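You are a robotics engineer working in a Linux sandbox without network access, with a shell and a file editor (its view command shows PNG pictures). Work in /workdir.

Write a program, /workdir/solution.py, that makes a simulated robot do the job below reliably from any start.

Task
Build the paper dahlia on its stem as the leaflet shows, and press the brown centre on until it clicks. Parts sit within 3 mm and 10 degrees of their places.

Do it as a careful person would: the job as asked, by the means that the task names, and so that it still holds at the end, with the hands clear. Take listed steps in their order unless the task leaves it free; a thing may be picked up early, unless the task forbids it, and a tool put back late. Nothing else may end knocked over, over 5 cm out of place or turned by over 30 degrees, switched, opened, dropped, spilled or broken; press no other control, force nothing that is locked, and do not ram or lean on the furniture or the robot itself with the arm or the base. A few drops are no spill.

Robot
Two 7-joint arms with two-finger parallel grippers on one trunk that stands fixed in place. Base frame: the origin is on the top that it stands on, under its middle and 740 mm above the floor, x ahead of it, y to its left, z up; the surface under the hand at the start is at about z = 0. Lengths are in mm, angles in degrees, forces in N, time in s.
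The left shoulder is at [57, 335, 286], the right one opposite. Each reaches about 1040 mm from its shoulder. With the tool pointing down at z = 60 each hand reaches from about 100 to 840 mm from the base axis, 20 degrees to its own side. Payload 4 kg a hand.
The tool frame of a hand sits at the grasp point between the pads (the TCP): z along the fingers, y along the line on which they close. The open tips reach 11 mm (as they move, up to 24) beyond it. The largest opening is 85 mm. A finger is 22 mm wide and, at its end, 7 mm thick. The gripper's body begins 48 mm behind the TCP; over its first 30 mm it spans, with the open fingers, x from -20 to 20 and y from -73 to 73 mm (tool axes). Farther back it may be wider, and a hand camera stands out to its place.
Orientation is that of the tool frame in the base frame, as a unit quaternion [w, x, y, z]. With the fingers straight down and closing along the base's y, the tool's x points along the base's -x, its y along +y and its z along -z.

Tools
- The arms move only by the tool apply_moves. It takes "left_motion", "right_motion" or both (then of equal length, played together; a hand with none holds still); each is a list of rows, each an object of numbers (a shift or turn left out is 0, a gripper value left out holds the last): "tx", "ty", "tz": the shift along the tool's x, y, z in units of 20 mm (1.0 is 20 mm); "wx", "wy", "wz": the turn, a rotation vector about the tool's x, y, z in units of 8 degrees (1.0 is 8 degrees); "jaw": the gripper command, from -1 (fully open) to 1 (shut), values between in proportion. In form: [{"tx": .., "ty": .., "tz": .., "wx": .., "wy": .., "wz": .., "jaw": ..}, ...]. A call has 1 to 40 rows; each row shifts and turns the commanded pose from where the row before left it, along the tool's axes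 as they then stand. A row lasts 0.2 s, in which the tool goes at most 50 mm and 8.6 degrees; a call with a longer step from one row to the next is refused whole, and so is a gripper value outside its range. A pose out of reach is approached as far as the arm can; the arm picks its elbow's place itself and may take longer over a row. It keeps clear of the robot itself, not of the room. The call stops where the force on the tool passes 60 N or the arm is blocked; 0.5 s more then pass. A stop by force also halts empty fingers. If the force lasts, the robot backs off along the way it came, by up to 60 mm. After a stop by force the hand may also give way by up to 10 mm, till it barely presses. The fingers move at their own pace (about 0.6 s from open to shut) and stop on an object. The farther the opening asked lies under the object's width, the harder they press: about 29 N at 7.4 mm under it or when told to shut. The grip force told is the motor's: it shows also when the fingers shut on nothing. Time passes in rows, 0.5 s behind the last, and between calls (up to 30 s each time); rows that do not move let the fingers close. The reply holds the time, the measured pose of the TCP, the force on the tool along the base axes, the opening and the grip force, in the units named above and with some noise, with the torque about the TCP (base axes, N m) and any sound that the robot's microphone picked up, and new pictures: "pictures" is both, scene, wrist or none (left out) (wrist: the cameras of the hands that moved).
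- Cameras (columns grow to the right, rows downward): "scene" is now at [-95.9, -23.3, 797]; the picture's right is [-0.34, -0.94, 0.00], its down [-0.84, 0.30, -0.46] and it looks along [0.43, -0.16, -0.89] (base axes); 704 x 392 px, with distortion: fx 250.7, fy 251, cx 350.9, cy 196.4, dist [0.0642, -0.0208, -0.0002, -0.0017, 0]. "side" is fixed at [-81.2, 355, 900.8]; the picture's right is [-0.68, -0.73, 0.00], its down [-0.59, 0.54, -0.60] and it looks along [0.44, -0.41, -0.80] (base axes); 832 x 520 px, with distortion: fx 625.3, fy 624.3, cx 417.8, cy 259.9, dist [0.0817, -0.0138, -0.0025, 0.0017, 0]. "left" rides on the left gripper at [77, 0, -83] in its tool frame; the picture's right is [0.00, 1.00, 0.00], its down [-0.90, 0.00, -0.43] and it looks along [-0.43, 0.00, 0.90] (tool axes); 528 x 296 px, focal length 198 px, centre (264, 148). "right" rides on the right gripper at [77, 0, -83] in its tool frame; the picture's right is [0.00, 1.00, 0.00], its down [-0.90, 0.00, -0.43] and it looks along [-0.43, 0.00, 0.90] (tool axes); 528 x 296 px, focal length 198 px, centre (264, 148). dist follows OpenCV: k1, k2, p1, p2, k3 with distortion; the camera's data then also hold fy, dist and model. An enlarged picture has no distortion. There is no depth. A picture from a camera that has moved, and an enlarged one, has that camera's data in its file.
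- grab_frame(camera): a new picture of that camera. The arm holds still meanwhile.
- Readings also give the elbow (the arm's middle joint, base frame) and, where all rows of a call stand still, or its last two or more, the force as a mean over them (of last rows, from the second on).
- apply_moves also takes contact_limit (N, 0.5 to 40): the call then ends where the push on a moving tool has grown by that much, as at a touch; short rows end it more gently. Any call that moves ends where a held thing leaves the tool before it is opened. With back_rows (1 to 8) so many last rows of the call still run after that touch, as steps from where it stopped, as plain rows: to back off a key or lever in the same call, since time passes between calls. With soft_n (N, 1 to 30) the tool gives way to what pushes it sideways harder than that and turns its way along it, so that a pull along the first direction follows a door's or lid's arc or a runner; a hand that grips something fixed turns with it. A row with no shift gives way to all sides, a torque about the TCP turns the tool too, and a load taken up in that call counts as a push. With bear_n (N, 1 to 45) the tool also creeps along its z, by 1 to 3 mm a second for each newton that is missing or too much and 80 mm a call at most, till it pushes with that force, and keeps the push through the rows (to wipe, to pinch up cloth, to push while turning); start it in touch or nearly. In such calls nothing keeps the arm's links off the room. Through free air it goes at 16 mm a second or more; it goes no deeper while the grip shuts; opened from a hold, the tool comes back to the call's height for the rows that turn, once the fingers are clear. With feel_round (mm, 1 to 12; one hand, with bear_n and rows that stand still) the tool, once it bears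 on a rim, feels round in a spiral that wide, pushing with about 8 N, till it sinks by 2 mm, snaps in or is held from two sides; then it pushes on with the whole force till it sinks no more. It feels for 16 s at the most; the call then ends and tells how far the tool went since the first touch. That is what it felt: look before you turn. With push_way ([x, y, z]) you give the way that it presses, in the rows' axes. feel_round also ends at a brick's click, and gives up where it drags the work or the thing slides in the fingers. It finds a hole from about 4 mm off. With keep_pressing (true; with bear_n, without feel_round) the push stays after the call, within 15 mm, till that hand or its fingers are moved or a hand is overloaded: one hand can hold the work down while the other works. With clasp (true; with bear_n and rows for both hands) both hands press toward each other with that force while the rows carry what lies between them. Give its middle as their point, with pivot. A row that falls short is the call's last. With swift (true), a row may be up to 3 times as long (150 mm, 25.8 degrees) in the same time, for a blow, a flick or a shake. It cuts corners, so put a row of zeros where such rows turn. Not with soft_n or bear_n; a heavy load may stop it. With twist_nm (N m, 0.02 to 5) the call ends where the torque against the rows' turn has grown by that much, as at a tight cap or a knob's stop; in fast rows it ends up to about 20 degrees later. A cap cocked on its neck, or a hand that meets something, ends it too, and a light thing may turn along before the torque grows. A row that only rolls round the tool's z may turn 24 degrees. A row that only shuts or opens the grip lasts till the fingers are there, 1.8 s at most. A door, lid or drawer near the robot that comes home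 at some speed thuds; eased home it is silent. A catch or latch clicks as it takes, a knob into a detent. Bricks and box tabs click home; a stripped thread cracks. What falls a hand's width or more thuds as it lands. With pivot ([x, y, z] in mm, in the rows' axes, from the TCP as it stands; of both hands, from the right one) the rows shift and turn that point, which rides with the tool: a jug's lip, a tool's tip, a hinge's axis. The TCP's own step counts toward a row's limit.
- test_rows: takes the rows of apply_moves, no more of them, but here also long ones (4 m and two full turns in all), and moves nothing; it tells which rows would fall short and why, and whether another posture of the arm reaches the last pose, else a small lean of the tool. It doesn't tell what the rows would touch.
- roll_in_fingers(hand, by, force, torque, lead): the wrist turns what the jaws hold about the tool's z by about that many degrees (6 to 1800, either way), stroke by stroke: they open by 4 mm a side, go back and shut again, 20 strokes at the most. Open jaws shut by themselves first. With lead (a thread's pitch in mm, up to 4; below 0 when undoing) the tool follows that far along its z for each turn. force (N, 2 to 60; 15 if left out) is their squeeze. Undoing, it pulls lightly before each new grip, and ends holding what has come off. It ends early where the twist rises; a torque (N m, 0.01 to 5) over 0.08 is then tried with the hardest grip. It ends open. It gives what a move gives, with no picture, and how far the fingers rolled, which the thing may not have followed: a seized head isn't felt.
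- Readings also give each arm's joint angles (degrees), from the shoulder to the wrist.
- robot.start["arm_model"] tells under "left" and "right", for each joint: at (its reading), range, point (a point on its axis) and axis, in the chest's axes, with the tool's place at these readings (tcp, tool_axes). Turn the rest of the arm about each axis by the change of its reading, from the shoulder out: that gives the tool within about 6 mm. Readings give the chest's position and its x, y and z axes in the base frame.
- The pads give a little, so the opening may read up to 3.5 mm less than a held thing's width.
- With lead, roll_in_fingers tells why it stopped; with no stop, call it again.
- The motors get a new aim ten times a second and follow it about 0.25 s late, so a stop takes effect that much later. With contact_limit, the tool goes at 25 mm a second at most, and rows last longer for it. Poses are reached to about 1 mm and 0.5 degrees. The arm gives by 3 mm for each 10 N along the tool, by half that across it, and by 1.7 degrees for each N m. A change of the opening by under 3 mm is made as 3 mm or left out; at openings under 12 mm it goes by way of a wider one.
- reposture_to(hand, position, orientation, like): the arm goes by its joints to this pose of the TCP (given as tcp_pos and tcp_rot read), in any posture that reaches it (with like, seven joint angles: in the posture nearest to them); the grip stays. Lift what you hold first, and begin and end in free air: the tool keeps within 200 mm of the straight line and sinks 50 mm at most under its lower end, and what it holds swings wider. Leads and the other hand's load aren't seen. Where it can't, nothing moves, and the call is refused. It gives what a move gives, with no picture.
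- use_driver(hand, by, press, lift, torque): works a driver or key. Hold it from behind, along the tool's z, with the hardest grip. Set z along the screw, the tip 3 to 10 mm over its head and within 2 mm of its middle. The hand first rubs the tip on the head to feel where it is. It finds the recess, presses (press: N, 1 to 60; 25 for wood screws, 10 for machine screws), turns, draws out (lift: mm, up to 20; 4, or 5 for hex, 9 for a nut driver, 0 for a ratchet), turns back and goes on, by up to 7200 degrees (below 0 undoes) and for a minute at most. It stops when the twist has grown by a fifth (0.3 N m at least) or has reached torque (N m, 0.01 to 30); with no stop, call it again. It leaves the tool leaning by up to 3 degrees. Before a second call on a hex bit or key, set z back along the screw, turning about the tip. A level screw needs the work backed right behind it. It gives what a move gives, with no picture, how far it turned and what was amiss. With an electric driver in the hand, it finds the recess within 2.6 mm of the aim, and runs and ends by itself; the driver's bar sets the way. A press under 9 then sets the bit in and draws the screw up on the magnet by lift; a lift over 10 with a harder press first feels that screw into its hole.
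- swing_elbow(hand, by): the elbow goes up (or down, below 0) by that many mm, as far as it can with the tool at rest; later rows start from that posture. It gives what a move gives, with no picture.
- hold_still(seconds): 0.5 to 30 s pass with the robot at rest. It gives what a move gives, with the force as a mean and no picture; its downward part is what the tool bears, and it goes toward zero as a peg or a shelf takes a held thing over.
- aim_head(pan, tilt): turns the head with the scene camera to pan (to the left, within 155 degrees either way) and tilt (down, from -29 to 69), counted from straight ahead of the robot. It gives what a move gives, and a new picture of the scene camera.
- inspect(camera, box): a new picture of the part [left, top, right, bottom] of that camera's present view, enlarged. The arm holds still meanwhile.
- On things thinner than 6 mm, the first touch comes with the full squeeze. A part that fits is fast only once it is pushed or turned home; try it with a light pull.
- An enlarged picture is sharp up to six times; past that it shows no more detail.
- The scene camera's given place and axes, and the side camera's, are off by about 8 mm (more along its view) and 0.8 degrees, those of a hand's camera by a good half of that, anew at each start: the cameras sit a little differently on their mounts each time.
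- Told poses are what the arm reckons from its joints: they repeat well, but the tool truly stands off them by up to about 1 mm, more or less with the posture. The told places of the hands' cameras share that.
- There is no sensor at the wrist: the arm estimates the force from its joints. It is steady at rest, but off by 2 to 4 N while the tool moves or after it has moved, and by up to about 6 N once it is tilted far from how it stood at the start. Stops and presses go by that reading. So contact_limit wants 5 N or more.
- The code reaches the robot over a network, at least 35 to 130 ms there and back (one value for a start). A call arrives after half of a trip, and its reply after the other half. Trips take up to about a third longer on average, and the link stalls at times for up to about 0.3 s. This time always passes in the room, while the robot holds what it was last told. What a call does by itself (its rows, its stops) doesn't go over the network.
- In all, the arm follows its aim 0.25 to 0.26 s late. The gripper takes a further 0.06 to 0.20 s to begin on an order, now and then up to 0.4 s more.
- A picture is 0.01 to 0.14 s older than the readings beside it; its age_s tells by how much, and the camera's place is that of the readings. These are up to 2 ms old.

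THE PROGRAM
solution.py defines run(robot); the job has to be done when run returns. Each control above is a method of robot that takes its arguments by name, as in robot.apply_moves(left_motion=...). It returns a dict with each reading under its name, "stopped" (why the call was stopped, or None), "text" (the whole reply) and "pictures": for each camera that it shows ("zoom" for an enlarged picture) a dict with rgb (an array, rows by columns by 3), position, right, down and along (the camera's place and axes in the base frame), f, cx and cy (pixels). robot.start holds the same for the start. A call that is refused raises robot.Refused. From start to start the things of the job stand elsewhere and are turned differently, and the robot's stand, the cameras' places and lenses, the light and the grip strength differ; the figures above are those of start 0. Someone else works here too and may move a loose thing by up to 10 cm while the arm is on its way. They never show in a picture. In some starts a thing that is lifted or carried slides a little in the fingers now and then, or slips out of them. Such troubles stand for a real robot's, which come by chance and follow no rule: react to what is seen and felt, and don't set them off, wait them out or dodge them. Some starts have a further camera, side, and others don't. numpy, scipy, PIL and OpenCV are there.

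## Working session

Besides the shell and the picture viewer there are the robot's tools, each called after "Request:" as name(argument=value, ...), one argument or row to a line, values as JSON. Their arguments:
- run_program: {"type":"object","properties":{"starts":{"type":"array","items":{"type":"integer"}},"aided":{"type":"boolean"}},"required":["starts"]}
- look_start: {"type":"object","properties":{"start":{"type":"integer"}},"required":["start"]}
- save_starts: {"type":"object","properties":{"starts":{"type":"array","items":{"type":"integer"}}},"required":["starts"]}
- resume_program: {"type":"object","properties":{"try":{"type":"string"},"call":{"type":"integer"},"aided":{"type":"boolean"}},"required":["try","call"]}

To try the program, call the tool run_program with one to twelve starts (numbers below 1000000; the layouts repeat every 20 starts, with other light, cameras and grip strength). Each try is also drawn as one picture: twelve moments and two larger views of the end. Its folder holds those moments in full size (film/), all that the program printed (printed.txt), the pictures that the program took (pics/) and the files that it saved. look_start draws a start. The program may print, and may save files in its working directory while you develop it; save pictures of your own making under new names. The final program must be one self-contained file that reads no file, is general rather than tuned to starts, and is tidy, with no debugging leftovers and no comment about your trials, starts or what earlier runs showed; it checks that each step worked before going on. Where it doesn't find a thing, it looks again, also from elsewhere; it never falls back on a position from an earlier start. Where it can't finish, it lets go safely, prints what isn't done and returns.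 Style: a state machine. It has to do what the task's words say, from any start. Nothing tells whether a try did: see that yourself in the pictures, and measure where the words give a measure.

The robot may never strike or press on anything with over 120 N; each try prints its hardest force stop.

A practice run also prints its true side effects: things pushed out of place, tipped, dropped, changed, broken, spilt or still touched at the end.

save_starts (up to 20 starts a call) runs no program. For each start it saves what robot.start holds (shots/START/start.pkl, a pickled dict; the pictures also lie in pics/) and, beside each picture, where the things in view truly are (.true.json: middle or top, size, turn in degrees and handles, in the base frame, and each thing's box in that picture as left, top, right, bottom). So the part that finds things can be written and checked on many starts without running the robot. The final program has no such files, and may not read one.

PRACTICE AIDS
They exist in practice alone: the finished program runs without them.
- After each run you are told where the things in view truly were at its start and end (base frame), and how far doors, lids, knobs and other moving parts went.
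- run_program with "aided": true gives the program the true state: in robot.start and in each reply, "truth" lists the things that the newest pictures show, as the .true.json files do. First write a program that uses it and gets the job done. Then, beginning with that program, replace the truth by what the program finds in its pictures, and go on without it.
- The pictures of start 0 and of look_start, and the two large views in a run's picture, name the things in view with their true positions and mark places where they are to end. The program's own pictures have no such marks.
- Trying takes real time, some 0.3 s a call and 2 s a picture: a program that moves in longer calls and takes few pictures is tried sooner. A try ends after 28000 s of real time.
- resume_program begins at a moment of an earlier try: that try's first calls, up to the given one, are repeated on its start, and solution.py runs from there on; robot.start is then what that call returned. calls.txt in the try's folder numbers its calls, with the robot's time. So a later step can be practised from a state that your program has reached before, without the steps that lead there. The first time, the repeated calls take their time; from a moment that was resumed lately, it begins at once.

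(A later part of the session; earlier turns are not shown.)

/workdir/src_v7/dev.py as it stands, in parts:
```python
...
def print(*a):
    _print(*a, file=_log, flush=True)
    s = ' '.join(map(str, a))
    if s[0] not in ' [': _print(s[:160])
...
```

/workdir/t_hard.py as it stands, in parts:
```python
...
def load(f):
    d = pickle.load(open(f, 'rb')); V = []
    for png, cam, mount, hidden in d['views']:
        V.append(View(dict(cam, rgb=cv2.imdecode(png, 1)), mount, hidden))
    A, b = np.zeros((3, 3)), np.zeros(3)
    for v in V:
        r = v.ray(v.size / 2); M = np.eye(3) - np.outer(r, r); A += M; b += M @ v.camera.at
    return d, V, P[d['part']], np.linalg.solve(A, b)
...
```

Request:
run_program(
  starts=[160,161,162,163,164,165,166,167,168,169],
  aided=true,
)

```text
start 160: the program ran to its end; ended at 748 s after 602 calls; force stops 0; side effects: none; picture: runs/042_start160/film.png
truly, at the start (base frame, mm): calyx middle [235.0, -197.0, 14.0], turned 175.0 degrees; largest petal ring middle [415.0, 152.0, 16.0], turned -90.0 degrees; large petal ring middle [422.0, -237.0, 20.0], turned -90.0 degrees; medium petal ring middle [234.0, 262.0, 24.0], turned -35.0 degrees; small petal ring middle [501.0, 302.0, 25.0], turned 64.0 degrees; stamen ring middle [152.0, -312.0, 12.0], turned 20.0 degrees; flower centre middle [244.0, 120.0, 23.0], turned -56.0 degrees; dahlia leaflet middle [640.0, -28.0, 133.0], turned -88.0 degrees; dahlia stem stand middle [315.0, -25.0, 86.0], turned -90.0 degrees; dahlia project board middle [360.0, -25.0, 5.0], turned -90.0 degrees
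truly, at the end (base frame, mm): calyx middle [315.0, -26.0, 99.0], turned 150.0 degrees; largest petal ring middle [312.0, -25.0, 110.0], turned 168.0 degrees; large petal ring middle [317.0, -24.0, 125.0], turned 12.0 degrees; medium petal ring middle [315.0, -25.0, 139.0], turned -31.0 degrees; small petal ring middle [315.0, -25.0, 150.0], turned 89.0 degrees; stamen ring middle [315.0, -25.0, 156.0], turned -125.0 degrees; flower centre middle [315.0, -25.0, 168.0], turned -21.0 degrees
DROP small petal ring at [ 67.5 117.2 220.1] r=131
small petal ring, align: dropped
DROP stamen ring at [-20.7 -39.7 221. ] r=40
stamen ring, align: dropped
The dahlia is built and its centre has clicked on.

start 161: the program ran to its end; ended at 881 s after 675 calls; force stops 0; side effects: none; picture: runs/042_start161/film.png
truly, at the start (base frame, mm): calyx middle [242.0, -314.0, 14.0], turned -177.0 degrees; largest petal ring middle [415.0, 102.0, 16.0], turned -90.0 degrees; large petal ring middle [443.0, -264.0, 20.0], turned 95.0 degrees; medium petal ring middle [319.0, 256.0, 24.0], turned -96.0 degrees; small petal ring middle [200.0, 78.0, 22.0], turned -44.0 degrees; stamen ring middle [234.0, -426.0, 21.0], turned -118.0 degrees; flower centre middle [491.0, 215.0, 23.0], turned 5.0 degrees; dahlia stem stand middle [315.0, -75.0, 86.0], turned -90.0 degrees; dahlia project board middle [360.0, -75.0, 5.0], turned -90.0 degrees; dahlia leaflet middle [644.0, -98.0, 133.0], turned -91.0 degrees
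truly, at the end (base frame, mm): calyx middle [314.0, -75.0, 99.0], turned 145.0 degrees; largest petal ring middle [311.0, -74.0, 110.0], turned 167.0 degrees; large petal ring middle [312.0, -76.0, 125.0], turned -144.0 degrees; medium petal ring middle [314.0, -75.0, 139.0], turned 148.0 degrees; small petal ring middle [315.0, -75.0, 150.0], turned -30.0 degrees; stamen ring middle [315.0, -75.0, 156.0], turned -54.0 degrees; flower centre middle [314.0, -75.0, 168.0], turned -92.0 degrees
DROP calyx at [ -37.1 -115.6  220.8] r=117
calyx, align: dropped
DROP largest petal ring at [ 32.9  59.5 221.2] r=67
largest petal ring, align: dropped
large petal ring, grasp: it has moved
DROP small petal ring at [-62.7  79.8 220.5] r=102
small petal ring, align: dropped
DROP stamen ring at [-20.9 -93.7 220.8] r=96
stamen ring, align: dropped
The dahlia is built and its centre has clicked on.

start 162: the program ran to its end; ended at 849 s after 707 calls; force stops 0; side effects: none; picture: runs/042_start162/film.png
truly, at the start (base frame, mm): calyx middle [197.0, -232.0, 14.0], turned 94.0 degrees; largest petal ring middle [365.0, 202.0, 16.0], turned -90.0 degrees; large petal ring middle [372.0, -187.0, 20.0], turned -90.0 degrees; medium petal ring middle [200.0, 331.0, 24.0], turned 16.0 degrees; small petal ring middle [220.0, 175.0, 25.0], turned -90.0 degrees; stamen ring middle [200.0, -340.0, 21.0], turned -95.0 degrees; flower centre middle [447.0, 329.0, 23.0], turned -56.0 degrees; dahlia leaflet middle [584.0, 60.0, 133.0], turned -90.0 degrees; dahlia stem stand middle [265.0, 25.0, 86.0], turned -90.0 degrees; dahlia project board middle [310.0, 25.0, 5.0], turned -90.0 degrees
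truly, at the end (base frame, mm): calyx middle [264.0, 26.0, 99.0], turned 90.0 degrees; largest petal ring middle [262.0, 23.0, 110.0], turned -141.0 degrees; large petal ring middle [267.0, 26.0, 125.0], turned 13.0 degrees; medium petal ring middle [264.0, 25.0, 139.0], turned 30.0 degrees; small petal ring middle [264.0, 25.0, 150.0], turned -28.0 degrees; stamen ring middle [265.0, 25.0, 156.0], turned -126.0 degrees; flower centre middle [265.0, 25.0, 168.0], turned -17.0 degrees
largest petal ring, align: the left arm fell short
largest petal ring, align: the left arm fell short
largest petal ring, align: the left arm fell short
largest petal ring, align: the left arm fell short
DROP brown centre at [ 46.7  78.  222.3] r=92
brown centre, align: dropped
The dahlia is built and its centre has clicked on.

start 163: the program ran to its end; ended at 960 s after 701 calls; force stops 0; side effects: none; picture: runs/042_start163/film.png
truly, at the start (base frame, mm): calyx middle [199.0, -260.0, 11.0], turned -53.0 degrees; largest petal ring middle [415.0, 102.0, 16.0], turned -90.0 degrees; large petal ring middle [404.0, -276.0, 20.0], turned 10.0 degrees; medium petal ring middle [214.0, 255.0, 24.0], turned 51.0 degrees; small petal ring middle [270.0, 75.0, 25.0], turned -90.0 degrees; stamen ring middle [230.0, -429.0, 21.0], turned -70.0 degrees; flower centre middle [501.0, 234.0, 23.0], turned 116.0 degrees; dahlia leaflet middle [638.0, -61.0, 133.0], turned -91.0 degrees; dahlia stem stand middle [315.0, -75.0, 86.0], turned -90.0 degrees; dahlia project board middle [360.0, -75.0, 5.0], turned -90.0 degrees
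truly, at the end (base frame, mm): calyx middle [315.0, -75.0, 99.0], turned 151.0 degrees; largest petal ring middle [313.0, -77.0, 110.0], turned -141.0 degrees; large petal ring middle [314.0, -73.0, 125.0], turned 118.0 degrees; medium petal ring middle [315.0, -75.0, 139.0], turned 90.0 degrees; small petal ring middle [315.0, -75.0, 150.0], turned -152.0 degrees; stamen ring middle [315.0, -75.0, 156.0], turned 161.0 degrees; flower centre middle [315.0, -75.0, 168.0], turned 40.0 degrees
DROP small petal ring at [-25.2  83.  220.9] r=84
small petal ring, align: dropped
small petal ring, set_down: the right arm fell short
DROP stamen ring at [-12.1 -42.  221.6] r=43
stamen ring, align: dropped
DROP brown centre at [ 22.   42.8 223.5] r=46
brown centre, align: dropped
The dahlia is built and its centre has clicked on.

start 164: the program ran to its end; ended at 1187 s after 935 calls; force stops 0; side effects: none; picture: runs/042_start164/film.png
truly, at the start (base frame, mm): calyx middle [245.0, -298.0, 14.0], turned -18.0 degrees; largest petal ring middle [415.0, 52.0, 16.0], turned -90.0 degrees; large petal ring middle [430.0, -285.0, 20.0], turned 95.0 degrees; medium petal ring middle [250.0, 230.0, 24.0], turned 61.0 degrees; small petal ring middle [226.0, 3.0, 25.0], turned -174.0 degrees; stamen ring middle [196.0, -458.0, 15.0], turned 94.0 degrees; flower centre middle [506.0, 223.0, 23.0], turned 166.0 degrees; dahlia leaflet middle [648.0, -136.0, 133.0], turned -90.0 degrees; dahlia stem stand middle [315.0, -125.0, 86.0], turned -90.0 degrees; dahlia project board middle [360.0, -125.0, 5.0], turned -90.0 degrees
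truly, at the end (base frame, mm): calyx middle [315.0, -125.0, 99.0], turned -30.0 degrees; largest petal ring middle [317.0, -127.0, 110.0], turned -39.0 degrees; large petal ring middle [315.0, -128.0, 125.0], turned -91.0 degrees; medium petal ring middle [315.0, -125.0, 139.0], turned 89.0 degrees; small petal ring middle [315.0, -125.0, 150.0], turned -150.0 degrees; stamen ring middle [315.0, -126.0, 156.0], turned 159.0 degrees; flower centre middle [315.0, -125.0, 168.0], turned -177.0 degrees
calyx, grasp: it has moved
DROP calyx at [ -12.9 -134.4  220.3] r=132
calyx, align: dropped
DROP largest petal ring at [ 66.6 120.4 220.4] r=136
largest petal ring, align: dropped
DROP large petal ring at [  81.9 -116.2  221.6] r=141
large petal ring, align: dropped
DROP medium petal ring at [-15.7  77.2 221.3] r=75
medium petal ring, align: dropped
DROP small petal ring at [-72.  100.3 220.6] r=123
small petal ring, align: dropped
brown centre, lift: the left arm was stopped: stopped in row 5 (left hand): the held thing left the tool; the commanded pose is now the measured one
DROP brown centre at [ 19.   31.2 222. ] r=36
brown centre, align: dropped
The dahlia is built and its centre has clicked on.

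start 165: the program ran to its end; ended at 1132 s after 874 calls; force stops 0; side effects: none; picture: runs/042_start165/film.png
truly, at the start (base frame, mm): calyx middle [243.0, -180.0, 14.0], turned 58.0 degrees; largest petal ring middle [446.0, 140.0, 16.0], turned 179.0 degrees; large petal ring middle [448.0, -240.0, 20.0], turned -84.0 degrees; medium petal ring middle [241.0, 368.0, 18.0], turned 66.0 degrees; small petal ring middle [288.0, 218.0, 25.0], turned 59.0 degrees; stamen ring middle [262.0, -366.0, 21.0], turned 95.0 degrees; flower centre middle [452.0, 252.0, 23.0], turned 6.0 degrees; dahlia leaflet middle [643.0, 28.0, 133.0], turned -91.0 degrees; dahlia stem stand middle [315.0, -25.0, 86.0], turned -90.0 degrees; dahlia project board middle [360.0, -25.0, 5.0], turned -90.0 degrees
truly, at the end (base frame, mm): calyx middle [315.0, -24.0, 99.0], turned 26.0 degrees; largest petal ring middle [313.0, -27.0, 110.0], turned -140.0 degrees; large petal ring middle [316.0, -23.0, 125.0], turned 62.0 degrees; medium petal ring middle [314.0, -25.0, 139.0], turned -31.0 degrees; small petal ring middle [315.0, -25.0, 150.0], turned -95.0 degrees; stamen ring middle [315.0, -25.0, 156.0], turned -91.0 degrees; flower centre middle [315.0, -25.0, 168.0], turned 110.0 degrees
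DROP largest petal ring at [ 74.2  89.5 221. ] r=115
largest petal ring, align: dropped
largest petal ring, lift: it has left the fingers
DROP large petal ring at [ 44.9 -72.4 220.9] r=86
large petal ring, align: dropped
large petal ring, set_down: the right arm was stopped: stopped in row 31 (right hand): the held thing left the tool; the commanded pose is now the measured one
DROP medium petal ring at [-19.3 116.9 221.9] r=117
medium petal ring, align: dropped
small petal ring, align: the left arm was stopped: stopped in row 5 (left hand): the held thing left the tool; the commanded pose is now the measured one
small petal ring, thread: it does not slide down the pin
DROP stamen ring at [ -7.2 -27.8 221.4] r=32
stamen ring, align: dropped
DROP brown centre at [ 26.2  49.3 222.8] r=54
brown centre, align: dropped
The dahlia is built and its centre has clicked on.

start 166: the program ran to its end; ended at 458 s after 354 calls; force stops 0; side effects: none; picture: runs/042_start166/film.png
truly, at the start (base frame, mm): calyx middle [265.0, -187.0, 14.0], turned -172.0 degrees; largest petal ring middle [415.0, 152.0, 16.0], turned -90.0 degrees; large petal ring middle [455.0, -208.0, 20.0], turned -91.0 degrees; medium petal ring middle [246.0, 319.0, 24.0], turned -18.0 degrees; small petal ring middle [233.0, 115.0, 25.0], turned -34.0 degrees; stamen ring middle [240.0, -317.0, 21.0], turned -132.0 degrees; flower centre middle [477.0, 304.0, 23.0], turned -37.0 degrees; dahlia leaflet middle [641.0, -57.0, 133.0], turned -89.0 degrees; dahlia stem stand middle [315.0, -25.0, 86.0], turned -90.0 degrees; dahlia project board middle [360.0, -25.0, 5.0], turned -90.0 degrees
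truly, at the end (base frame, mm): calyx middle [314.0, -24.0, 99.0], turned 152.0 degrees; largest petal ring middle [312.0, -26.0, 111.0], turned -142.0 degrees; large petal ring middle [413.0, 175.0, 20.0], turned 37.0 degrees; medium petal ring middle [246.0, 319.0, 24.0], turned -18.0 degrees; small petal ring middle [233.0, 115.0, 25.0], turned -34.0 degrees; stamen ring middle [240.0, -317.0, 21.0], turned -132.0 degrees; flower centre middle [477.0, 304.0, 23.0], turned -37.0 degrees
DROP calyx at [-25.3 -78.7 220.7] r=80
calyx, align: dropped
DROP large petal ring at [ 49.1 -65.3 221.3] r=80
large petal ring, align: dropped
large petal ring, align: the left arm fell short
large petal ring, unwind: it found no way there; nothing moved
large petal ring, align: the left arm fell short
large petal ring, unwind: it found no way there; nothing moved
large petal ring, align: the left arm fell short
large petal ring, unwind: it found no way there; nothing moved
large petal ring, align: the left arm fell short
large petal ring, unwind: it found no way there; nothing moved
large petal ring, align: the left arm fell short
large petal ring, unwind: it found no way there; nothing moved
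large petal ring, align: the left arm fell short
large petal ring, unwind: it found no way there; nothing moved
large petal ring, align: the left arm fell short
large petal ring, unwind: it found no way there; nothing moved
large petal ring, align: the left arm fell short
large petal ring, unwind: it found no way there; nothing moved
Not done: large petal ring, medium petal ring, small petal ring, stamen ring, brown centre

start 167: the program ran to its end; ended at 884 s after 692 calls; force stops 0; side effects: none; picture: runs/042_start167/film.png
truly, at the start (base frame, mm): calyx middle [275.0, -206.0, 14.0], turned -164.0 degrees; largest petal ring middle [415.0, 152.0, 16.0], turned -90.0 degrees; large petal ring middle [422.0, -237.0, 20.0], turned -90.0 degrees; medium petal ring middle [241.0, 344.0, 24.0], turned 127.0 degrees; small petal ring middle [229.0, 179.0, 25.0], turned 144.0 degrees; stamen ring middle [225.0, -371.0, 21.0], turned -105.0 degrees; flower centre middle [449.0, 274.0, 23.0], turned -54.0 degrees; dahlia leaflet middle [629.0, -10.0, 133.0], turned -91.0 degrees; dahlia project board middle [360.0, -25.0, 5.0], turned -90.0 degrees; dahlia stem stand middle [315.0, -25.0, 86.0], turned -90.0 degrees
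truly, at the end (base frame, mm): calyx middle [315.0, -25.0, 99.0], turned -92.0 degrees; largest petal ring middle [313.0, -27.0, 111.0], turned -142.0 degrees; large petal ring middle [309.0, -230.0, 20.0], turned -112.0 degrees; medium petal ring middle [241.0, 344.0, 24.0], turned 127.0 degrees; small petal ring middle [229.0, 179.0, 25.0], turned 144.0 degrees; stamen ring middle [225.0, -371.0, 21.0], turned -105.0 degrees; flower centre middle [449.0, 274.0, 23.0], turned -54.0 degrees
DROP calyx at [-10.4 -45.1 220.5] r=44
calyx, align: dropped
calyx, lift: the right arm was stopped: stopped in row 6 (right hand): the held thing left the tool; the commanded pose is now the measured one
DROP largest petal ring at [ 27.6  47.1 220.2] r=56
largest petal ring, align: dropped
large petal ring, align: the right arm fell short
large petal ring, unwind: it found no way there; nothing moved
large petal ring, align: it does not come to rest over the pin
large petal ring, align: it does not come to rest over the pin
large petal ring, align: it does not come to rest over the pin
large petal ring, align: the right arm fell short
large petal ring, unwind: it found no way there; nothing moved
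large petal ring, align: the right arm fell short
large petal ring, unwind: it found no way there; nothing moved
large petal ring, align: the right arm fell short
large petal ring, unwind: it found no way there; nothing moved
large petal ring, align: the right arm fell short
large petal ring, unwind: it found no way there; nothing moved
large petal ring, align: the right arm fell short
large petal ring, unwind: it found no way there; nothing moved
Not done: large petal ring, medium petal ring, small petal ring, stamen ring, brown centre

start 168: the program ran to its end; ended at 1161 s after 903 calls; force stops 0; side effects: none; picture: runs/042_start168/film.png
truly, at the start (base frame, mm): calyx middle [208.0, -204.0, 14.0], turned -80.0 degrees; largest petal ring middle [415.0, 152.0, 16.0], turned -90.0 degrees; large petal ring middle [444.0, -192.0, 20.0], turned 5.0 degrees; medium petal ring middle [310.0, 362.0, 19.0], turned -175.0 degrees; small petal ring middle [270.0, 125.0, 25.0], turned -90.0 degrees; stamen ring middle [291.0, -344.0, 21.0], turned -91.0 degrees; flower centre middle [383.0, 273.0, 23.0], turned 75.0 degrees; dahlia leaflet middle [640.0, -22.0, 133.0], turned -92.0 degrees; dahlia stem stand middle [315.0, -25.0, 86.0], turned -90.0 degrees; dahlia project board middle [360.0, -25.0, 5.0], turned -90.0 degrees
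truly, at the end (base frame, mm): calyx middle [315.0, -25.0, 99.0], turned -147.0 degrees; largest petal ring middle [313.0, -22.0, 110.0], turned 117.0 degrees; large petal ring middle [314.0, -22.0, 125.0], turned 117.0 degrees; medium petal ring middle [315.0, -24.0, 139.0], turned -149.0 degrees; small petal ring middle [315.0, -24.0, 150.0], turned -148.0 degrees; stamen ring middle [315.0, -25.0, 156.0], turned 163.0 degrees; flower centre middle [315.0, -25.0, 168.0], turned 82.0 degrees
DROP calyx at [-41.4 -61.9 220.5] r=74
calyx, align: dropped
DROP largest petal ring at [ 40.5  76.5 220.8] r=87
largest petal ring, align: dropped
DROP large petal ring at [ 13.5 -18.5 220.6] r=21
large petal ring, align: dropped
DROP medium petal ring at [ -2.9 143.3 220.7] r=141
medium petal ring, align: dropped
medium petal ring, grasp: the fingers have not closed on it
medium petal ring, grasp: the fingers have not closed on it
DROP stamen ring at [ -4.1 -47.3 220. ] r=47
stamen ring, align: dropped
DROP brown centre at [ 22.  100.1 221.1] r=101
brown centre, align: dropped
The dahlia is built and its centre has clicked on.

start 169: the program ran to its end; ended at 906 s after 711 calls; force stops 0; side effects: none; picture: runs/042_start169/film.png
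truly, at the start (base frame, mm): calyx middle [252.0, -164.0, 14.0], turned -13.0 degrees; largest petal ring middle [412.0, 144.0, 16.0], turned 92.0 degrees; large petal ring middle [422.0, -237.0, 20.0], turned -90.0 degrees; medium petal ring middle [251.0, 282.0, 24.0], turned 167.0 degrees; small petal ring middle [241.0, 144.0, 25.0], turned 95.0 degrees; stamen ring middle [196.0, -306.0, 15.0], turned 158.0 degrees; flower centre middle [477.0, 298.0, 23.0], turned -164.0 degrees; dahlia leaflet middle [630.0, -25.0, 133.0], turned -91.0 degrees; dahlia project board middle [360.0, -25.0, 5.0], turned -90.0 degrees; dahlia stem stand middle [315.0, -25.0, 86.0], turned -90.0 degrees
truly, at the end (base frame, mm): calyx middle [315.0, -25.0, 99.0], turned -35.0 degrees; largest petal ring middle [312.0, -25.0, 110.0], turned 166.0 degrees; large petal ring middle [317.0, -25.0, 125.0], turned 13.0 degrees; medium petal ring middle [315.0, -25.0, 139.0], turned -149.0 degrees; small petal ring middle [315.0, -25.0, 150.0], turned -151.0 degrees; stamen ring middle [315.0, -24.0, 156.0], turned 89.0 degrees; flower centre middle [315.0, -25.0, 168.0], turned 101.0 degrees
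DROP largest petal ring at [ 56.2  95.  221.2] r=112
largest petal ring, align: dropped
largest petal ring, align: the right arm was stopped: stopped in row 5 (right hand): the held thing left the tool; the commanded pose is now the measured one
DROP medium petal ring at [-23.7 111.3 221.5] r=113
medium petal ring, align: dropped
DROP small petal ring at [-30.3  67.3 220.7] r=71
small petal ring, align: dropped
small petal ring, lift: the right arm was stopped: stopped in row 6 (right hand): the held thing left the tool; the commanded pose is now the measured one
The dahlia is built and its centre has clicked on.
```

```bash
cd /workdir; awk '/\[find\] large petal/{f=1} f' runs/042_start167/log.txt | cut -c1-330 | head -48; echo ======; awk '/DROP large/{f=1} f' runs/042_start166/log.txt | cut -c1-330 | head -32
```

```text
[find] large petal ring #410 t=566.3 left
   joints [[6, 10, 41, 78, -6, 95, 144], [98, -21, 100, 77, 21, 99, 116]]
[examine] large petal ring #413 t=571.1 left
   choose right at[ 432.7 -244.3  230. ] lean[0. 0.] yaw 143.6 wind 230 slack 210  0.0s
   d034 1.00 at[ 422.7 -233.8    8.7] lean[ 0.1 -0. ] yaw -89.9   TRUE c[422.0, -237.0, 20.0] yaw -90.0 tilt 0 z[9.0, 31.0]
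[grasp] large petal ring #420 t=580.2 right
   choose right at[ 422.7 -233.8   37. ] lean[ 0.1 -0. ] yaw -134.9 wind 150 slack 132 skew 0 0.0s
   d035 1.00 at[ 422.4 -234.     8.9] lean[ 0.1 -0.1] yaw -89.9   TRUE c[422.0, -237.0, 20.0] yaw -90.0 tilt 0 z[9.0, 31.0]
   feel [ -0.2  -0.1 -37.1] left -1.3 [ 422.5 -234.8   43.9]
     #436 t=602.7 apply_moves stopped=stopped in row 5 (right hand): touch heard=None [422.3, -234.3, 38.3] [-0.1, 1.1, 0.0] w 24.8 []
   feel [ 0.  0. -8.] left 1.1 [ 422.3 -234.3   38.3]
   closed asked 11.4 width 19.9 force 25.6
[lift] large petal ring #438 t=605.3 right
   d036 0.97 at[ 421.7 -234.   199.5] lean[ 0.1 -0. ] yaw -89.6 | rel at[  0.3  -0.3 -29.8] lean[-0.2 -0.2] yaw 45.1 w 19.9  TRUE c[421.0, -237.0, 211.0] yaw -90.0 tilt 0 z[200.0, 222.0]
[align] large petal ring #443 t=609.9 right
     #444 t=613.5 apply_moves stopped= heard=None [320.8, -29.5, 231.1] [0.0, 1.4, -2.2] w 19.9 ['right hand out of reach, approached as far as the arm can: row 13 (row 13: joint 1 at its end (1 is at the shoulder); short by 8.0 mm and 4.0 degrees)']
     #445 t=614.4 apply_moves stopped= heard=None [320.9, -29.8, 228.9] [-0.3, 1.9, -1.0] w 19.9 ['right hand out of reach, approached as far as the arm can: row 1 (row 1: joint 1 at its end (1 is at the shoulder); short by 8.0 mm and 1.0 degrees)']
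large petal ring, align: the right arm fell short
[unwind] large petal ring #445 t=614.4 right
large petal ring, unwind: it found no way there; nothing moved
[recover] large petal ring #445 t=614.4 right
[align] large petal ring #445 t=614.4 right
     #446 t=615.4 apply_moves stopped= heard=None [320.8, -28.7, 228.8] [0.4, 1.7, -0.9] w 19.9 ['right hand out of reach, approached as far as the arm can: row 1 (row 1: joint 1 at its end (1 is at the shoulder); short by 8.0 mm and 3.0 degrees)']
     #447 t=616.2 apply_moves stopped= heard=None [320.6, -27.5, 227.1] [0.1, 1.2, -0.3] w 19.9 ['right hand out of reach, approached as far as the arm can: row 1 (row 1: joint 1 at its end (1 is at the shoulder); short by 6.0 mm and 1.0 degrees)']
     #448 t=617.1 apply_moves stopped= heard=None [321.8, -27.7, 224.6] [0.2, 2.0, -0.5] w 19.9 ['right hand out of reach, approached as far as the arm can: row 1 (row 1: joint 1 at its end (1 is at the shoulder); short by 7.0 mm and 1.0 degrees)']
     #449 t=617.9 apply_moves stopped= heard=None [321.6, -27.7, 223.9] [-0.2, 1.7, -0.5] w 19.9 ['right hand out of reach, approached as far as the arm can: row 1 (row 1: joint 1 at its end (1 is at the shoulder); short by 6.0 mm and 1.0 degrees)']
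     #450 t=618.9 apply_moves stopped= heard=None [321.9, -27.3, 222.2] [0.2, 1.1, -0.9] w 19.9 ['right hand out of reach, approached as far as the arm can: row 1 (row 1: joint 1 at its end (1 is at the shoulder); short by 6.0 mm and 1.0 degrees)']
     #451 t=619.7 apply_moves stopped= heard=None [321.0, -27.8, 217.8] [-0.3, 1.9, -1.3] w 19.9 ['right hand out of reach, approached as far as the arm can: row 1 (row 1: joint 1 at its end (1 is at the shoulder); short by 6.0 mm and 1.0 degrees)']
     #452 t=620.6 apply_moves stopped= heard=None [320.9, -27.6, 218.1] [-0.1, 1.4, -0.8] w 19.9 ['right hand out of reach, approached as far as the arm can: row 1 (row 1: joint 1 at its end (1 is at the shoulder); short by 7.0 mm and 1.0 degrees)']
   d037 0.92 at[322.5 -26.8 188. ] lean[ 1.2 -0.3] yaw 11.0 | rel at[  1.2   0.8 -30. ] lean[-0.3 -0.1] yaw 45.0 w 19.9  TRUE c[324.0, -27.0, 199.0] yaw 11.0 tilt 1 z[186.0, 212.0]
     #455 t=623.0 apply_moves stopped= heard=None [321.2, -27.8, 217.0] [-0.1, 1.7, -0.7] w 19.9 ['right hand out of reach, approached as far as the arm can: row 1 (row 1: joint 1 at its end (1 is at the shoulder); short by 8.0 mm and 1.0 degrees)']
     #456 t=623.8 apply_moves stopped= heard=None [321.2, -27.8, 217.1] [-0.1, 1.6, -0.6] w 19.9 ['right hand out of reach, approached as far as the arm can: row 1 (row 1: joint 1 at its end (1 is at the shoulder); short by 7.0 mm and 1.0 degrees)']
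     #457 t=624.6 apply_moves stopped= heard=None [321.1, -26.5, 215.8] [0.3, 1.5, -0.3] w 19.9 ['right hand out of reach, approached as far as the arm can: row 1 (row 1: joint 1 at its end (1 is at the shoulder); short by 7.0 mm and 1.0 degrees)']
     #458 t=625.5 apply_moves stopped= heard=None [321.1, -26.5, 215.9] [0.2, 1.6, -0.2] w 19.9 ['right hand out of reach, approached as far as the arm can: row 1 (row 1: joint 1 at its end (1 is at the shoulder); short by 7.0 mm and 1.0 degrees)']
     #459 t=626.3 apply_moves stopped= heard=None [320.9, -26.6, 214.6] [0.0, 1.7, 0.2] w 19.9 ['right hand out of reach, approached as far as the arm can: row 1 (row 1: joint 1 at its end (1 is at the shoulder); short by 7.0 mm and 1.0 degrees)']
     #460 t=627.3 apply_moves stopped= heard=None [321.0, -26.5, 214.8] [-0.6, 0.8, -0.3] w 19.9 ['right hand out of reach, approached as far as the arm can: row 1 (row 1: joint 1 at its end (1 is at the shoulder); short by 6.0 mm and 1.0 degrees)']
   d038 0.97 at[322.8 -25.5 184.6] lean[ 1.5 -0.5] yaw 11.3 | rel at[  1.2   1.2 -29.8] lean[-0.1 -0.1] yaw 45.0 w 19.9  TRUE c[324.0, -26.0, 196.0] yaw 11.0 tilt 2 z[182.0, 210.0]
     #463 t=629.6 apply_moves stopped= heard=None [321.3, -26.5, 213.4] [0.0, 1.4, -0.9] w 19.9 ['right hand out of reach, approached as far as the arm can: row 1 (row 1: joint 1 at its end (1 is at the shoulder); short by 6.0 mm and 1.0 degrees)']
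     #464 t=630.5 apply_moves stopped= heard=None [321.2, -26.6, 213.5] [0.1, 1.4, -0.9] w 19.9 ['right hand out of reach, approached as far as the arm can: row 1 (row 1: joint 1 at its end (1 is at the shoulder); short by 6.0 mm and 1.0 degrees)']
     #465 t=631.3 apply_moves stopped= heard=None [321.2, -26.6, 213.5] [0.1, 1.2, -1.0] w 19.9 ['right hand out of reach, approached as far as the arm can: row 1 (row 1: joint 1 at its end (1 is at the shoulder); short by 6.0 mm and 1.0 degrees)']
     #466 t=632.1 apply_moves stopped= heard=None [321.0, -26.5, 212.4] [-0.1, 1.5, -1.2] w 19.9 ['right hand out of reach, approached as far as the arm can: row 1 (row 1: joint 1 at its end (1 is at the shoulder); short by 6.0 mm and 1.0 degrees)']
     #467 t=633.0 apply_moves stopped= heard=None [321.0, -26.6, 212.4] [-0.1, 1.5, -1.3] w 19.9 ['right hand out of reach, approached as far as the arm can: row 1 (row 1: joint 1 at its end (1 is at the shoulder); short by 5.0 mm and 1.0 degrees)']
     #468 t=633.8 apply_moves stopped= heard=None [321.0, -26.6, 212.5] [-0.1, 1.4, -1.2] w 19.9 ['right hand out of reach, approached as far as the arm can: row 1 (row 1: joint 1 at its end (1 is at the shoulder); short by 5.0 mm and 1.0 degrees)']
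   d039 0.98 at[323.  -25.7 182.7] lean[ 1.5 -0.5] yaw 11.3 | rel at[  1.4   1.  -29.7] lean[-0.1 -0.1] yaw 45.1 w 19.9  TRUE c[324.0, -26.0, 194.0] yaw 11.0 tilt 2 z[180.0, 208.0]
     #471 t=636.2 apply_moves stopped= heard=None [321.0, -26.6, 212.4] [-0.1, 1.5, -1.2] w 19.9 ['right hand out of reach, approached as far as the arm can: row 1 (row 1: joint 1 at its end (1 is at the shoulder); short by 6.0 mm and 1.0 degrees)']
     #472 t=637.0 apply_moves stopped= heard=None [320.9, -26.7, 211.1] [0.1, 1.4, -1.1] w 19.9 ['right hand out of reach, approached as far as the arm can: row 1 (row 1: joint 1 at its end (1 is at the shoulder); short by 6.0 mm and 1.0 degrees)']
     #473 t=637.9 apply_moves stopped= heard=None [321.0, -26.7, 211.2] [0.1, 1.5, -1.1] w 19.9 ['right hand out of reach, approached as far as the arm can: row 1 (row 1: joint 1 at its end (1 is at the shoulder); short by 5.0 mm and 1.0 degrees)']
     #474 t=638.7 apply_moves stopped= heard=None [320.9, -26.7, 211.2] [0.1, 1.5, -1.0] w 19.9 ['right hand out of reach, approached as far as the arm can: row 1 (row 1: joint 1 at its end (1 is at the shoulder); short by 5.0 mm and 1.0 degrees)']
======
DROP large petal ring at [ 49.1 -65.3 221.3] r=80
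large petal ring, align: dropped
[recover] large petal ring #245 t=313.9 right
[find] large petal ring #247 t=316.6 right
   joints [[-19, 9, 9, 76, -2, 95, 138], [4, 10, 39, 76, -6, 96, 144]]
[examine] large petal ring #250 t=321.0 right
   choose right at[ 417.3 -147.7  230. ] lean[0. 0.] yaw 97.5 wind 290 slack 227  0.0s
   d021 0.90 at[ 412.5 -134.6   30. ] lean[-87.4 157.2] yaw -117.6   TRUE c[412.0, -131.0, 20.0] yaw 98.0 tilt 180 z[9.0, 31.0]
[grasp] large petal ring #258 t=331.9 right
   choose left at[ 420.5 -188.    26.6] lean[ 0.1 -0.1] yaw 98.6 wind 154 slack 85 skew 180 0.0s
   d022 0.84 at[ 411.5 -132.6   31.5] lean[-167.9  -61.7] yaw 44.7   TRUE c[412.0, -131.0, 20.0] yaw 98.0 tilt 180 z[9.0, 31.0]
   feel [ -0.1   0.6 -37. ] left 0.2 [ 419.3 -185.9   35.4]
   feel [-0.1  0.1 -8. ] left 0.0 [ 419.4 -186.3   27.4]
   closed asked 62.8 width 66.4 force 8.1
[lift] large petal ring #279 t=363.7 left
   d023 0.79 at[ 419.9 -138.7  231.4] lean[-178.    12.5] yaw -4.1 | rel at[57.5 -0.2  0.1] lean[103.5 146. ] yaw -148.1 w 66.4  TRUE c[421.0, -140.0, 222.0] yaw 99.0 tilt 180 z[211.0, 233.0]
   d024 0.75 at[ 419.9 -138.8  231.5] lean[-178.4   -8.3] yaw 9.2 | rel at[57.4 -0.2  0.2] lean[ 90.4 154.7] yaw -138.1 w 66.4  TRUE c[421.0, -140.0, 222.0] yaw 99.0 tilt 180 z[211.0, 233.0]
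[set_down] large petal ring #285 t=368.0 left
     test_rows: left hand would fall short: row 7, 8, 9, 10, 11, 12 (row 7: joint 7 at its end (1 is at the shoulder); short by 81.0 mm and 1.0 degrees; another posture of the arm reaches the last pose)
     test_rows: left hand would fall short: row 10 (row 10: the arm would meet the robot's body; short by 44.0 mm and 0.0 degrees; another posture of the arm reaches the last pose)
     test_rows: left hand would fall short: row 7, 8, 9, 10, 11 (row 7: joint 6, 7 at its end (1 is at the shoulder); short by 43.0 mm and 0.0 degrees; another posture of the arm reaches the last pose)
     test_rows: left hand would fall short: row 7, 8, 9, 10, 11 (row 7: joint 7 at its end (1 is at the shoulder); short by 48.0 mm and 0.0 degrees; another posture of the arm reaches the last pose)
     test_rows: left hand would fall short: row 7, 8, 9, 10, 11, 12 (row 7: joint 4, 7 at its end (1 is at the shoulder); short by 79.0 mm and 2.0 degrees; another posture of the arm reaches the last pose)
   choose left at[396.1 254.7 133.9] lean[ 57.1 -68.1] yaw -140.0 wind 290 slack 79  0.3s
   feel [ -2.5  -0.1 -47. ] left 8.4 [394.9 254.9 141.4]
[find] large petal ring #296 t=392.2 left
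     #297 ELBOW left [119.0, 589.0, 612.1]
     #298 ELBOW left [119.0, 589.1, 613.1]
   joints [[101, -40, 71, 78, 41, 111, 92], [9, 10, 45, 77, -8, 96, 145]]
[examine] large petal ring #299 t=397.7 left
   choose left at[370.  228.4 230. ] lean[0. 0.] yaw -148.8 wind 230 slack 165  0.0s
     #301 ELBOW left [118.9, 588.9, 611.8]
```

```bash
cd /workdir; awk '/\[find\] largest petal/{f=1} f' runs/042_start162/log.txt | cut -c1-330 | head -56; grep -B8 -A3 "fell short" runs/042_start163/log.txt | cut -c1-330
```

```text
[find] largest petal ring #122 t=145.7 left
   joints [[98, -31, 85, 77, 32, 104, 104], [-58, 12, -41, 75, 8, 95, 128]]
[examine] largest petal ring #125 t=149.9 left
   choose left at[370.9 206.  230. ] lean[0. 0.] yaw -132.3 wind 250 slack 172  0.0s
   d009 0.94 at[365.1 204.    8.1] lean[-0.3 -0.4] yaw 12.8   TRUE c[365.0, 202.0, 16.0] yaw -90.0 tilt 0 z[9.0, 22.0]
[grasp] largest petal ring #132 t=157.8 left
   choose left at[364.9 204.1  36.1] lean[-0.3 -0.4] yaw 132.8 wind 156 slack 85 skew 0 0.0s
   d010 0.97 at[364.5 204.2   9.2] lean[-0.3 -0.3] yaw 12.8   TRUE c[365.0, 202.0, 16.0] yaw -90.0 tilt 0 z[9.0, 22.0]
   feel [ -0.1   0.1 -37.6] left -1.0 [364.  204.3  44.2]
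   feel [ 0. -0. -8.] left 0.5 [364.1 204.   37.9]
   closed asked 11.4 width 20.2 force 19.6
[lift] largest petal ring #148 t=179.5 left
   d011 0.95 at[362.5 204.1 200.5] lean[-1. -1.] yaw 9.7 | rel at[  0.9   1.1 -29. ] lean[-0.2  0.9] yaw -122.8 w 20.2  TRUE c[363.0, 202.0, 207.0] yaw -93.0 tilt 1 z[199.0, 216.0]
[align] largest petal ring #153 t=183.7 left
     #154 t=187.1 apply_moves stopped= heard=None [274.8, 40.2, 230.6] [0.4, -0.5, 0.8] w 20.2 ['left hand out of reach, approached as far as the arm can: row 12 (row 12: joint 1 at its end (1 is at the shoulder); short by 5.0 mm and 3.0 degrees)']
largest petal ring, align: the left arm fell short
[unwind] largest petal ring #154 t=187.1 left
[recover] largest petal ring #155 t=191.3 left
[align] largest petal ring #155 t=191.3 left
     #156 t=194.3 apply_moves stopped= heard=None [273.4, 37.1, 239.9] [-0.1, -0.1, -0.9] w 20.2 ['left hand out of reach, approached as far as the arm can: row 11 (row 11: joint 1 at its end (1 is at the shoulder); short by 21.0 mm and 1.0 degrees)']
     #157 t=195.1 apply_moves stopped= heard=None [273.8, 36.0, 238.2] [-0.1, -0.5, -1.3] w 20.2 ['left hand out of reach, approached as far as the arm can: row 1 (row 1: joint 1 at its end (1 is at the shoulder); short by 6.0 mm and 0.0 degrees)']
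largest petal ring, align: the left arm fell short
[unwind] largest petal ring #157 t=195.1 left
[recover] largest petal ring #158 t=198.7 left
[align] largest petal ring #158 t=198.7 left
     #159 t=202.2 apply_moves stopped= heard=None [272.3, 38.5, 239.1] [-0.1, 0.2, -1.1] w 20.2 ['left hand out of reach, approached as far as the arm can: row 11 (row 11: joint 1 at its end (1 is at the shoulder); short by 21.0 mm and 0.0 degrees)']
     #160 t=203.0 apply_moves stopped= heard=None [272.3, 37.6, 237.7] [-0.3, -0.5, -1.4] w 20.2 ['left hand out of reach, approached as far as the arm can: row 1 (row 1: joint 1 at its end (1 is at the shoulder); short by 6.0 mm and 0.0 degrees)']
largest petal ring, align: the left arm fell short
[unwind] largest petal ring #160 t=203.0 left
[recover] largest petal ring #161 t=206.5 left
[align] largest petal ring #161 t=206.5 left
     #162 t=209.7 apply_moves stopped= heard=None [270.6, 37.2, 239.7] [-0.4, -0.5, -0.6] w 20.2 ['left hand out of reach, approached as far as the arm can: row 11 (row 11: joint 1 at its end (1 is at the shoulder); short by 19.0 mm and 0.0 degrees)']
     #163 t=210.4 apply_moves stopped= heard=None [271.7, 36.4, 238.8] [-1.2, -0.3, -0.4] w 20.2 ['left hand out of reach, approached as far as the arm can: row 1 (row 1: joint 1 at its end (1 is at the shoulder); short by 7.0 mm and 0.0 degrees)']
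largest petal ring, align: the left arm fell short
[unwind] largest petal ring #163 t=210.4 left
[recover] largest petal ring #164 t=214.1 left
[set_down] largest petal ring #164 t=214.1 left
     test_rows: left hand would fall short: row 3, 4, 5, 6, 7, 8 (row 3: joint 1 at its end (1 is at the shoulder); short by 108.0 mm and 11.0 degrees; another posture of the arm reaches the last pose)
     test_rows: left hand would fall short: row 3, 4, 5, 6, 7, 8, 9 (row 3: joint 1 at its end (1 is at the shoulder); short by 26.0 mm and 10.0 degrees; another posture of the arm reaches the last pose)
     test_rows: left hand would fall short: row 3, 4, 5, 6, 7, 8 (row 3: joint 1 at its end (1 is at the shoulder); short by 70.0 mm and 7.0 degrees; another posture of the arm reaches the last pose)
     test_rows: left hand would fall short: row 3, 4, 5, 6, 7, 8 (row 3: joint 1 at its end (1 is at the shoulder); short by 75.0 mm and 5.0 degrees; another posture of the arm reaches the last pose)
     test_rows: left hand would fall short: row 3, 4, 5, 6, 7, 8 (row 3: joint 1 at its end (1 is at the shoulder); short by 83.0 mm and 2.0 degrees; another posture of the arm reaches the last pose)
     test_rows: left hand would fall short: row 3, 4, 5, 6, 7, 8 (row 3: joint 1 at its end (1 is at the shoulder); short by 70.0 mm and 10.0 degrees; another posture of the arm reaches the last pose)
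     test_rows: left hand would fall short: row 3, 4, 5, 6, 7, 8 (row 3: joint 1 at its end (1 is at the shoulder); short by 95.0 mm and 2.0 degrees; another posture of the arm reaches the last pose)
     test_rows: left hand would fall short: row 3, 4, 5, 6, 7, 8 (row 3: joint 1 at its end (1 is at the shoulder); short by 106.0 mm and 6.0 degrees; another posture of the arm reaches the last pose)
     test_rows: left hand would fall short: row 3, 4, 5, 6, 7, 8 (row 3: joint 1 at its end (1 is at the shoulder); short by 74.0 mm and 14.0 degrees; another posture of the arm reaches the last pose)
     test_rows: left hand would fall short: row 3, 4, 5, 6, 7, 8 (row 3: joint 1 at its end (1 is at the shoulder); short by 117.0 mm and 11.0 degrees; another posture of the arm reaches the last pose)
     test_rows: left hand would fall short: row 3, 4, 5, 6, 7, 8 (row 3: joint 1 at its end (1 is at the shoulder); short by 82.0 mm and 18.0 degrees; another posture of the arm reaches the last pose)
     test_rows: left hand would fall short: row 3, 4, 5, 6, 7, 8 (row 3: joint 1 at its end (1 is at the shoulder); short by 93.0 mm and 25.0 degrees; another posture of the arm reaches the last pose)
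     test_rows: left hand would fall short: row 3, 4, 5, 6, 7, 8, 9 (row 3: joint 1 at its end (1 is at the shoulder); short by 27.0 mm and 7.0 degrees; another posture of the arm reaches the last pose)
     test_rows: left hand would fall short: row 3, 4, 5, 6, 7, 8, 9 (row 3: joint 1 at its end (1 is at the shoulder); short by 38.0 mm and 12.0 degrees; another posture of the arm reaches the last pose)
     test_rows: left hand would fall short: row 3, 4, 5, 6, 7, 8 (row 3: joint 1 at its end (1 is at the shoulder); short by 23.0 mm and 2.0 degrees; another posture of the arm reaches the last pose)
     test_rows: left hand would fall short: row 4, 5, 6, 7, 8, 9, 10 (row 4: joint 1 at its end (1 is at the shoulder); short by 81.0 mm and 30.0 degrees; another posture of the arm reaches the last pose)
     test_rows: left hand would fall short: row 3, 4, 5, 6, 7, 8 (row 3: joint 1 at its end (1 is at the shoulder); short by 24.0 mm and 3.0 degrees; another posture of the arm reaches the last pose)
     test_rows: left hand would fall short: row 3, 4, 5, 6, 7, 8 (row 3: joint 1 at its end (1 is at the shoulder); short by 34.0 mm and 2.0 degrees; another posture of the arm reaches the last pose)
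     test_rows: left hand would fall short: row 4, 5, 6, 7, 8, 9, 10 (row 4: joint 1 at its end (1 is at the shoulder); short by 87.0 mm and 35.0 degrees; another posture of the arm reaches the last pose)
   closed asked 46.8 width 49.9 force 12.7
[lift] small petal ring #369 t=484.7 right
   d042 0.72 at[290.9  80.6 237.1] lean[152.   95.8] yaw 148.1 | rel at[40.3  0.1  6.8] lean[ 27.4 177.3] yaw -166.9 w 49.9  TRUE c[290.0, 82.0, 222.0] yaw 96.0 tilt 180 z[206.0, 238.0]
   d043 0.73 at[290.9  80.6 237.1] lean[152.   95.6] yaw 148.0 | rel at[40.3  0.1  6.8] lean[ 27.2 177.4] yaw -166.8 w 49.9  TRUE c[290.0, 82.0, 222.0] yaw 96.0 tilt 180 z[206.0, 238.0]
[set_down] small petal ring #374 t=489.5 right
   choose right at[278.2 198.2  89.4] lean[ 76.7 -44.3] yaw -120.0 wind 196 slack 80  0.6s
   feel [ -1.    0.  -45.8] left -0.2 [278.7 197.2  88.2]
     #379 t=508.6 apply_moves stopped= heard=None [277.6, 196.1, 88.9] [1.8, 0.7, 0.6] w 60.5 ['right hand out of reach, approached as far as the arm can: row 1 (row 1: joint 6, 7 at its end (1 is at the shoulder); short by 6.0 mm and 0.0 degrees)']
small petal ring, set_down: the right arm fell short
[unwind] small petal ring #379 t=508.6 right
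[recover] small petal ring #382 t=528.3 right
[find] small petal ring #382 t=528.3 right
```

```bash
cd /workdir; python3 - <<'E'
import pickle, glob, re, numpy as np
np.set_printoptions(precision=2, suppress=True, linewidth=200)
s = pickle.load(open('shots/0/start.pkl','rb'))
for side in ('left','right'):
    m = s['arm_model'][side]
    print(side, {k:v for k,v in m.items() if k!='joints'} if isinstance(m,dict) else '')
    for j in (m['joints'] if isinstance(m,dict) and 'joints' in m else []): print('  ', j)
for f in sorted(glob.glob('shots/*/start.pkl'), key=lambda f:int(f.split('/')[1]))[:24]:
    s = pickle.load(open(f,'rb')); print(f.split('/')[1], np.round(s['left_joint angles']).astype(int), np.round(s['right_joint angles']).astype(int), np.round(s['left_tcp_pos']), np.round(s['right_tcp_pos']))
E
```

```text
left {'at': [-30.38, 19.52, -67.46, 91.32, 18.15, 81.46, 141.33], 'range': [[-175.0, 175.0], [-126.0, 126.0], [-175.0, 175.0], [2.0, 145.0], [-175.0, 175.0], [-117.0, 117.0], [-175.0, 175.0]], 'point': [[60.0, 330.0, -128.3], [57.3, 334.6, 0.0], [114.7, 375.7, 198.3], [171.8, 406.3, 398.6], [329.1, 272.6, 369.3], [410.8, 207.1, 353.4], [410.5, 207.0, 186.0]], 'axis': [[0.0, 0.0, -1.0], [-0.5057, 0.8627, 0.0], [0.2883, 0.169, 0.9425], [0.5572, 0.7709, -0.3087], [0.7719, -0.6178, -0.1498], [0.6248, 0.7808, -0.0007], [-0.0015, 0.0003, -1.0]], 'slides': [False, False, False, False, False, False, False], 'tcp': [410.2, 207.0, 43.9], 'tool_axes': [[-1.0, 0.0, 0.0015], [0.0, 1.0, 0.0003], [-0.0015, 0.0003, -1.0]]}
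right {'at': [-29.8, 27.76, -62.89, 84.03, 24.68, 83.12, 146.74], 'range': [[-175.0, 175.0], [-126.0, 126.0], [-175.0, 175.0], [2.0, 145.0], [-175.0, 175.0], [-117.0, 117.0], [-175.0, 175.0]], 'point': [[60.0, -330.0, -128.3], [57.3, -334.7, 0.0], [139.2, -388.9, 186.2], [221.3, -432.6, 375.0], [391.4, -314.0, 352.8], [479.3, -256.2, 340.2], [479.3, -255.9, 172.8]], 'axis': [[0.0, 0.0, 1.0], [0.497, 0.8678, 0.0], [-0.4042, 0.2315, -0.8849], [-0.457, 0.7869, 0.4147], [-0.8301, -0.5448, 0.119], [-0.5487, 0.836, 0.0001], [-0.0006, -0.0005, 1.0]], 'slides': [False, False, False, False, False, False, False], 'tcp': [479.3, -255.9, 30.7], 'tool_axes': [[-1.0, -0.0003, -0.0006], [-0.0003, 1.0, 0.0005], [0.0006, 0.0005, -1.0]]}
0 [-30  20 -68  91  18  82 141] [-30  28 -63  84  25  83 147] [410. 207. 330.] [ 480. -256.  316.]
1 [ 19  36 -23  58  13  88 142] [121 -32  74 102  31  88 129] [540.  56. 306.] [ 377. -264.  329.]
2 [  0  16 -30  95   8  71 149] [-15  18 -52  84  14  85 143] [425. 177. 281.] [ 425. -175.  351.]
3 [  5  22 -33  88  12  74 140] [120 -30  74  99  29  90 132] [443. 123. 283.] [ 377. -264.  348.]
4 [ 26  24 -14  65   6  92 141] [119 -32  73 104  31  87 130] [456.  58. 370.] [ 370. -273.  323.]
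5 [ -1  16 -33  84   9  82 147] [-13  17 -50  81  13  88 144] [429. 164. 342.] [ 426. -175.  368.]
6 [-38  27 -86  90  27  88 132] [-14  16 -48  84  12  85 146] [406. 216. 343.] [ 421. -184.  357.]
7 [ -3  12 -29  90   6  80 154] [-16  31 -51  84  25  76 143] [416. 197. 337.] [ 503. -206.  267.]
8 [ -1  15 -32  85   8  82 149] [-25  30 -62  81  26  84 144] [427. 171. 342.] [ 491. -235.  317.]
9 [ -4   8 -24  96   4  76 159] [  0  22 -37  92  14  71 141] [402. 224. 316.] [ 437. -143.  268.]
10 [ 25  24 -15  66   6  91 141] [121 -40  79  97  40  92 136] [456.  62. 367.] [ 431. -333.  316.]
11 [ 19  23 -20  76   8  82 141] [-41  36 -82  88  36  87 138] [453.  80. 321.] [ 465. -281.  309.]
12 [ 34  26  -6  61   3  93 141] [115 -30  71 101  28  89 133] [459.  30. 369.] [ 367. -278.  344.]
13 [ 19   2 -12  95   0  84 149] [-10  18 -45  92  14  76 143] [339. 164. 361.] [ 426. -173.  299.]
14 [-20  28 -50  89  22  74 148] [  9  23 -32  81  12  80 138] [490. 237. 265.] [ 448. -100.  309.]
15 [  4  18 -31  83   9  82 144] [ -1  20 -38  89  13  75 142] [437. 141. 333.] [ 436. -146.  292.]
16 [-26  35 -70  82  32  86 138] [-11  18 -46  92  13  76 143] [495. 225. 304.] [ 425. -175.  302.]
17 [ -2  15 -32  88   8  79 148] [-22  30 -59  82  26  82 143] [426. 172. 323.] [ 496. -222.  300.]
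18 [ -4  15 -37  82   9  86 147] [-28  31 -68  81  28  87 142] [428. 168. 360.] [ 487. -242.  327.]
19 [  2  22 -36  91  14  71 140] [-37  33 -75  88  31  84 141] [439. 136. 268.] [ 472. -270.  304.]
900 [  0  12 -26  93   5  76 154] [ -5  19 -42  86  13  80 143] [416. 196. 312.] [ 432. -156.  321.]
901 [  7  23 -33  86  13  75 139] [-34  29 -63  94  27  74 146] [446. 113. 282.] [ 470. -273.  260.]
902 [-33  10 -56  90   8  85 156] [ -8  20 -44  93  15  73 141] [394. 237. 364.] [ 430. -164.  282.]
903 [ 10  24 -30  86  12  74 139] [-42  31 -80  84  30  90 144] [448. 101. 276.] [ 460. -291.  346.]
```

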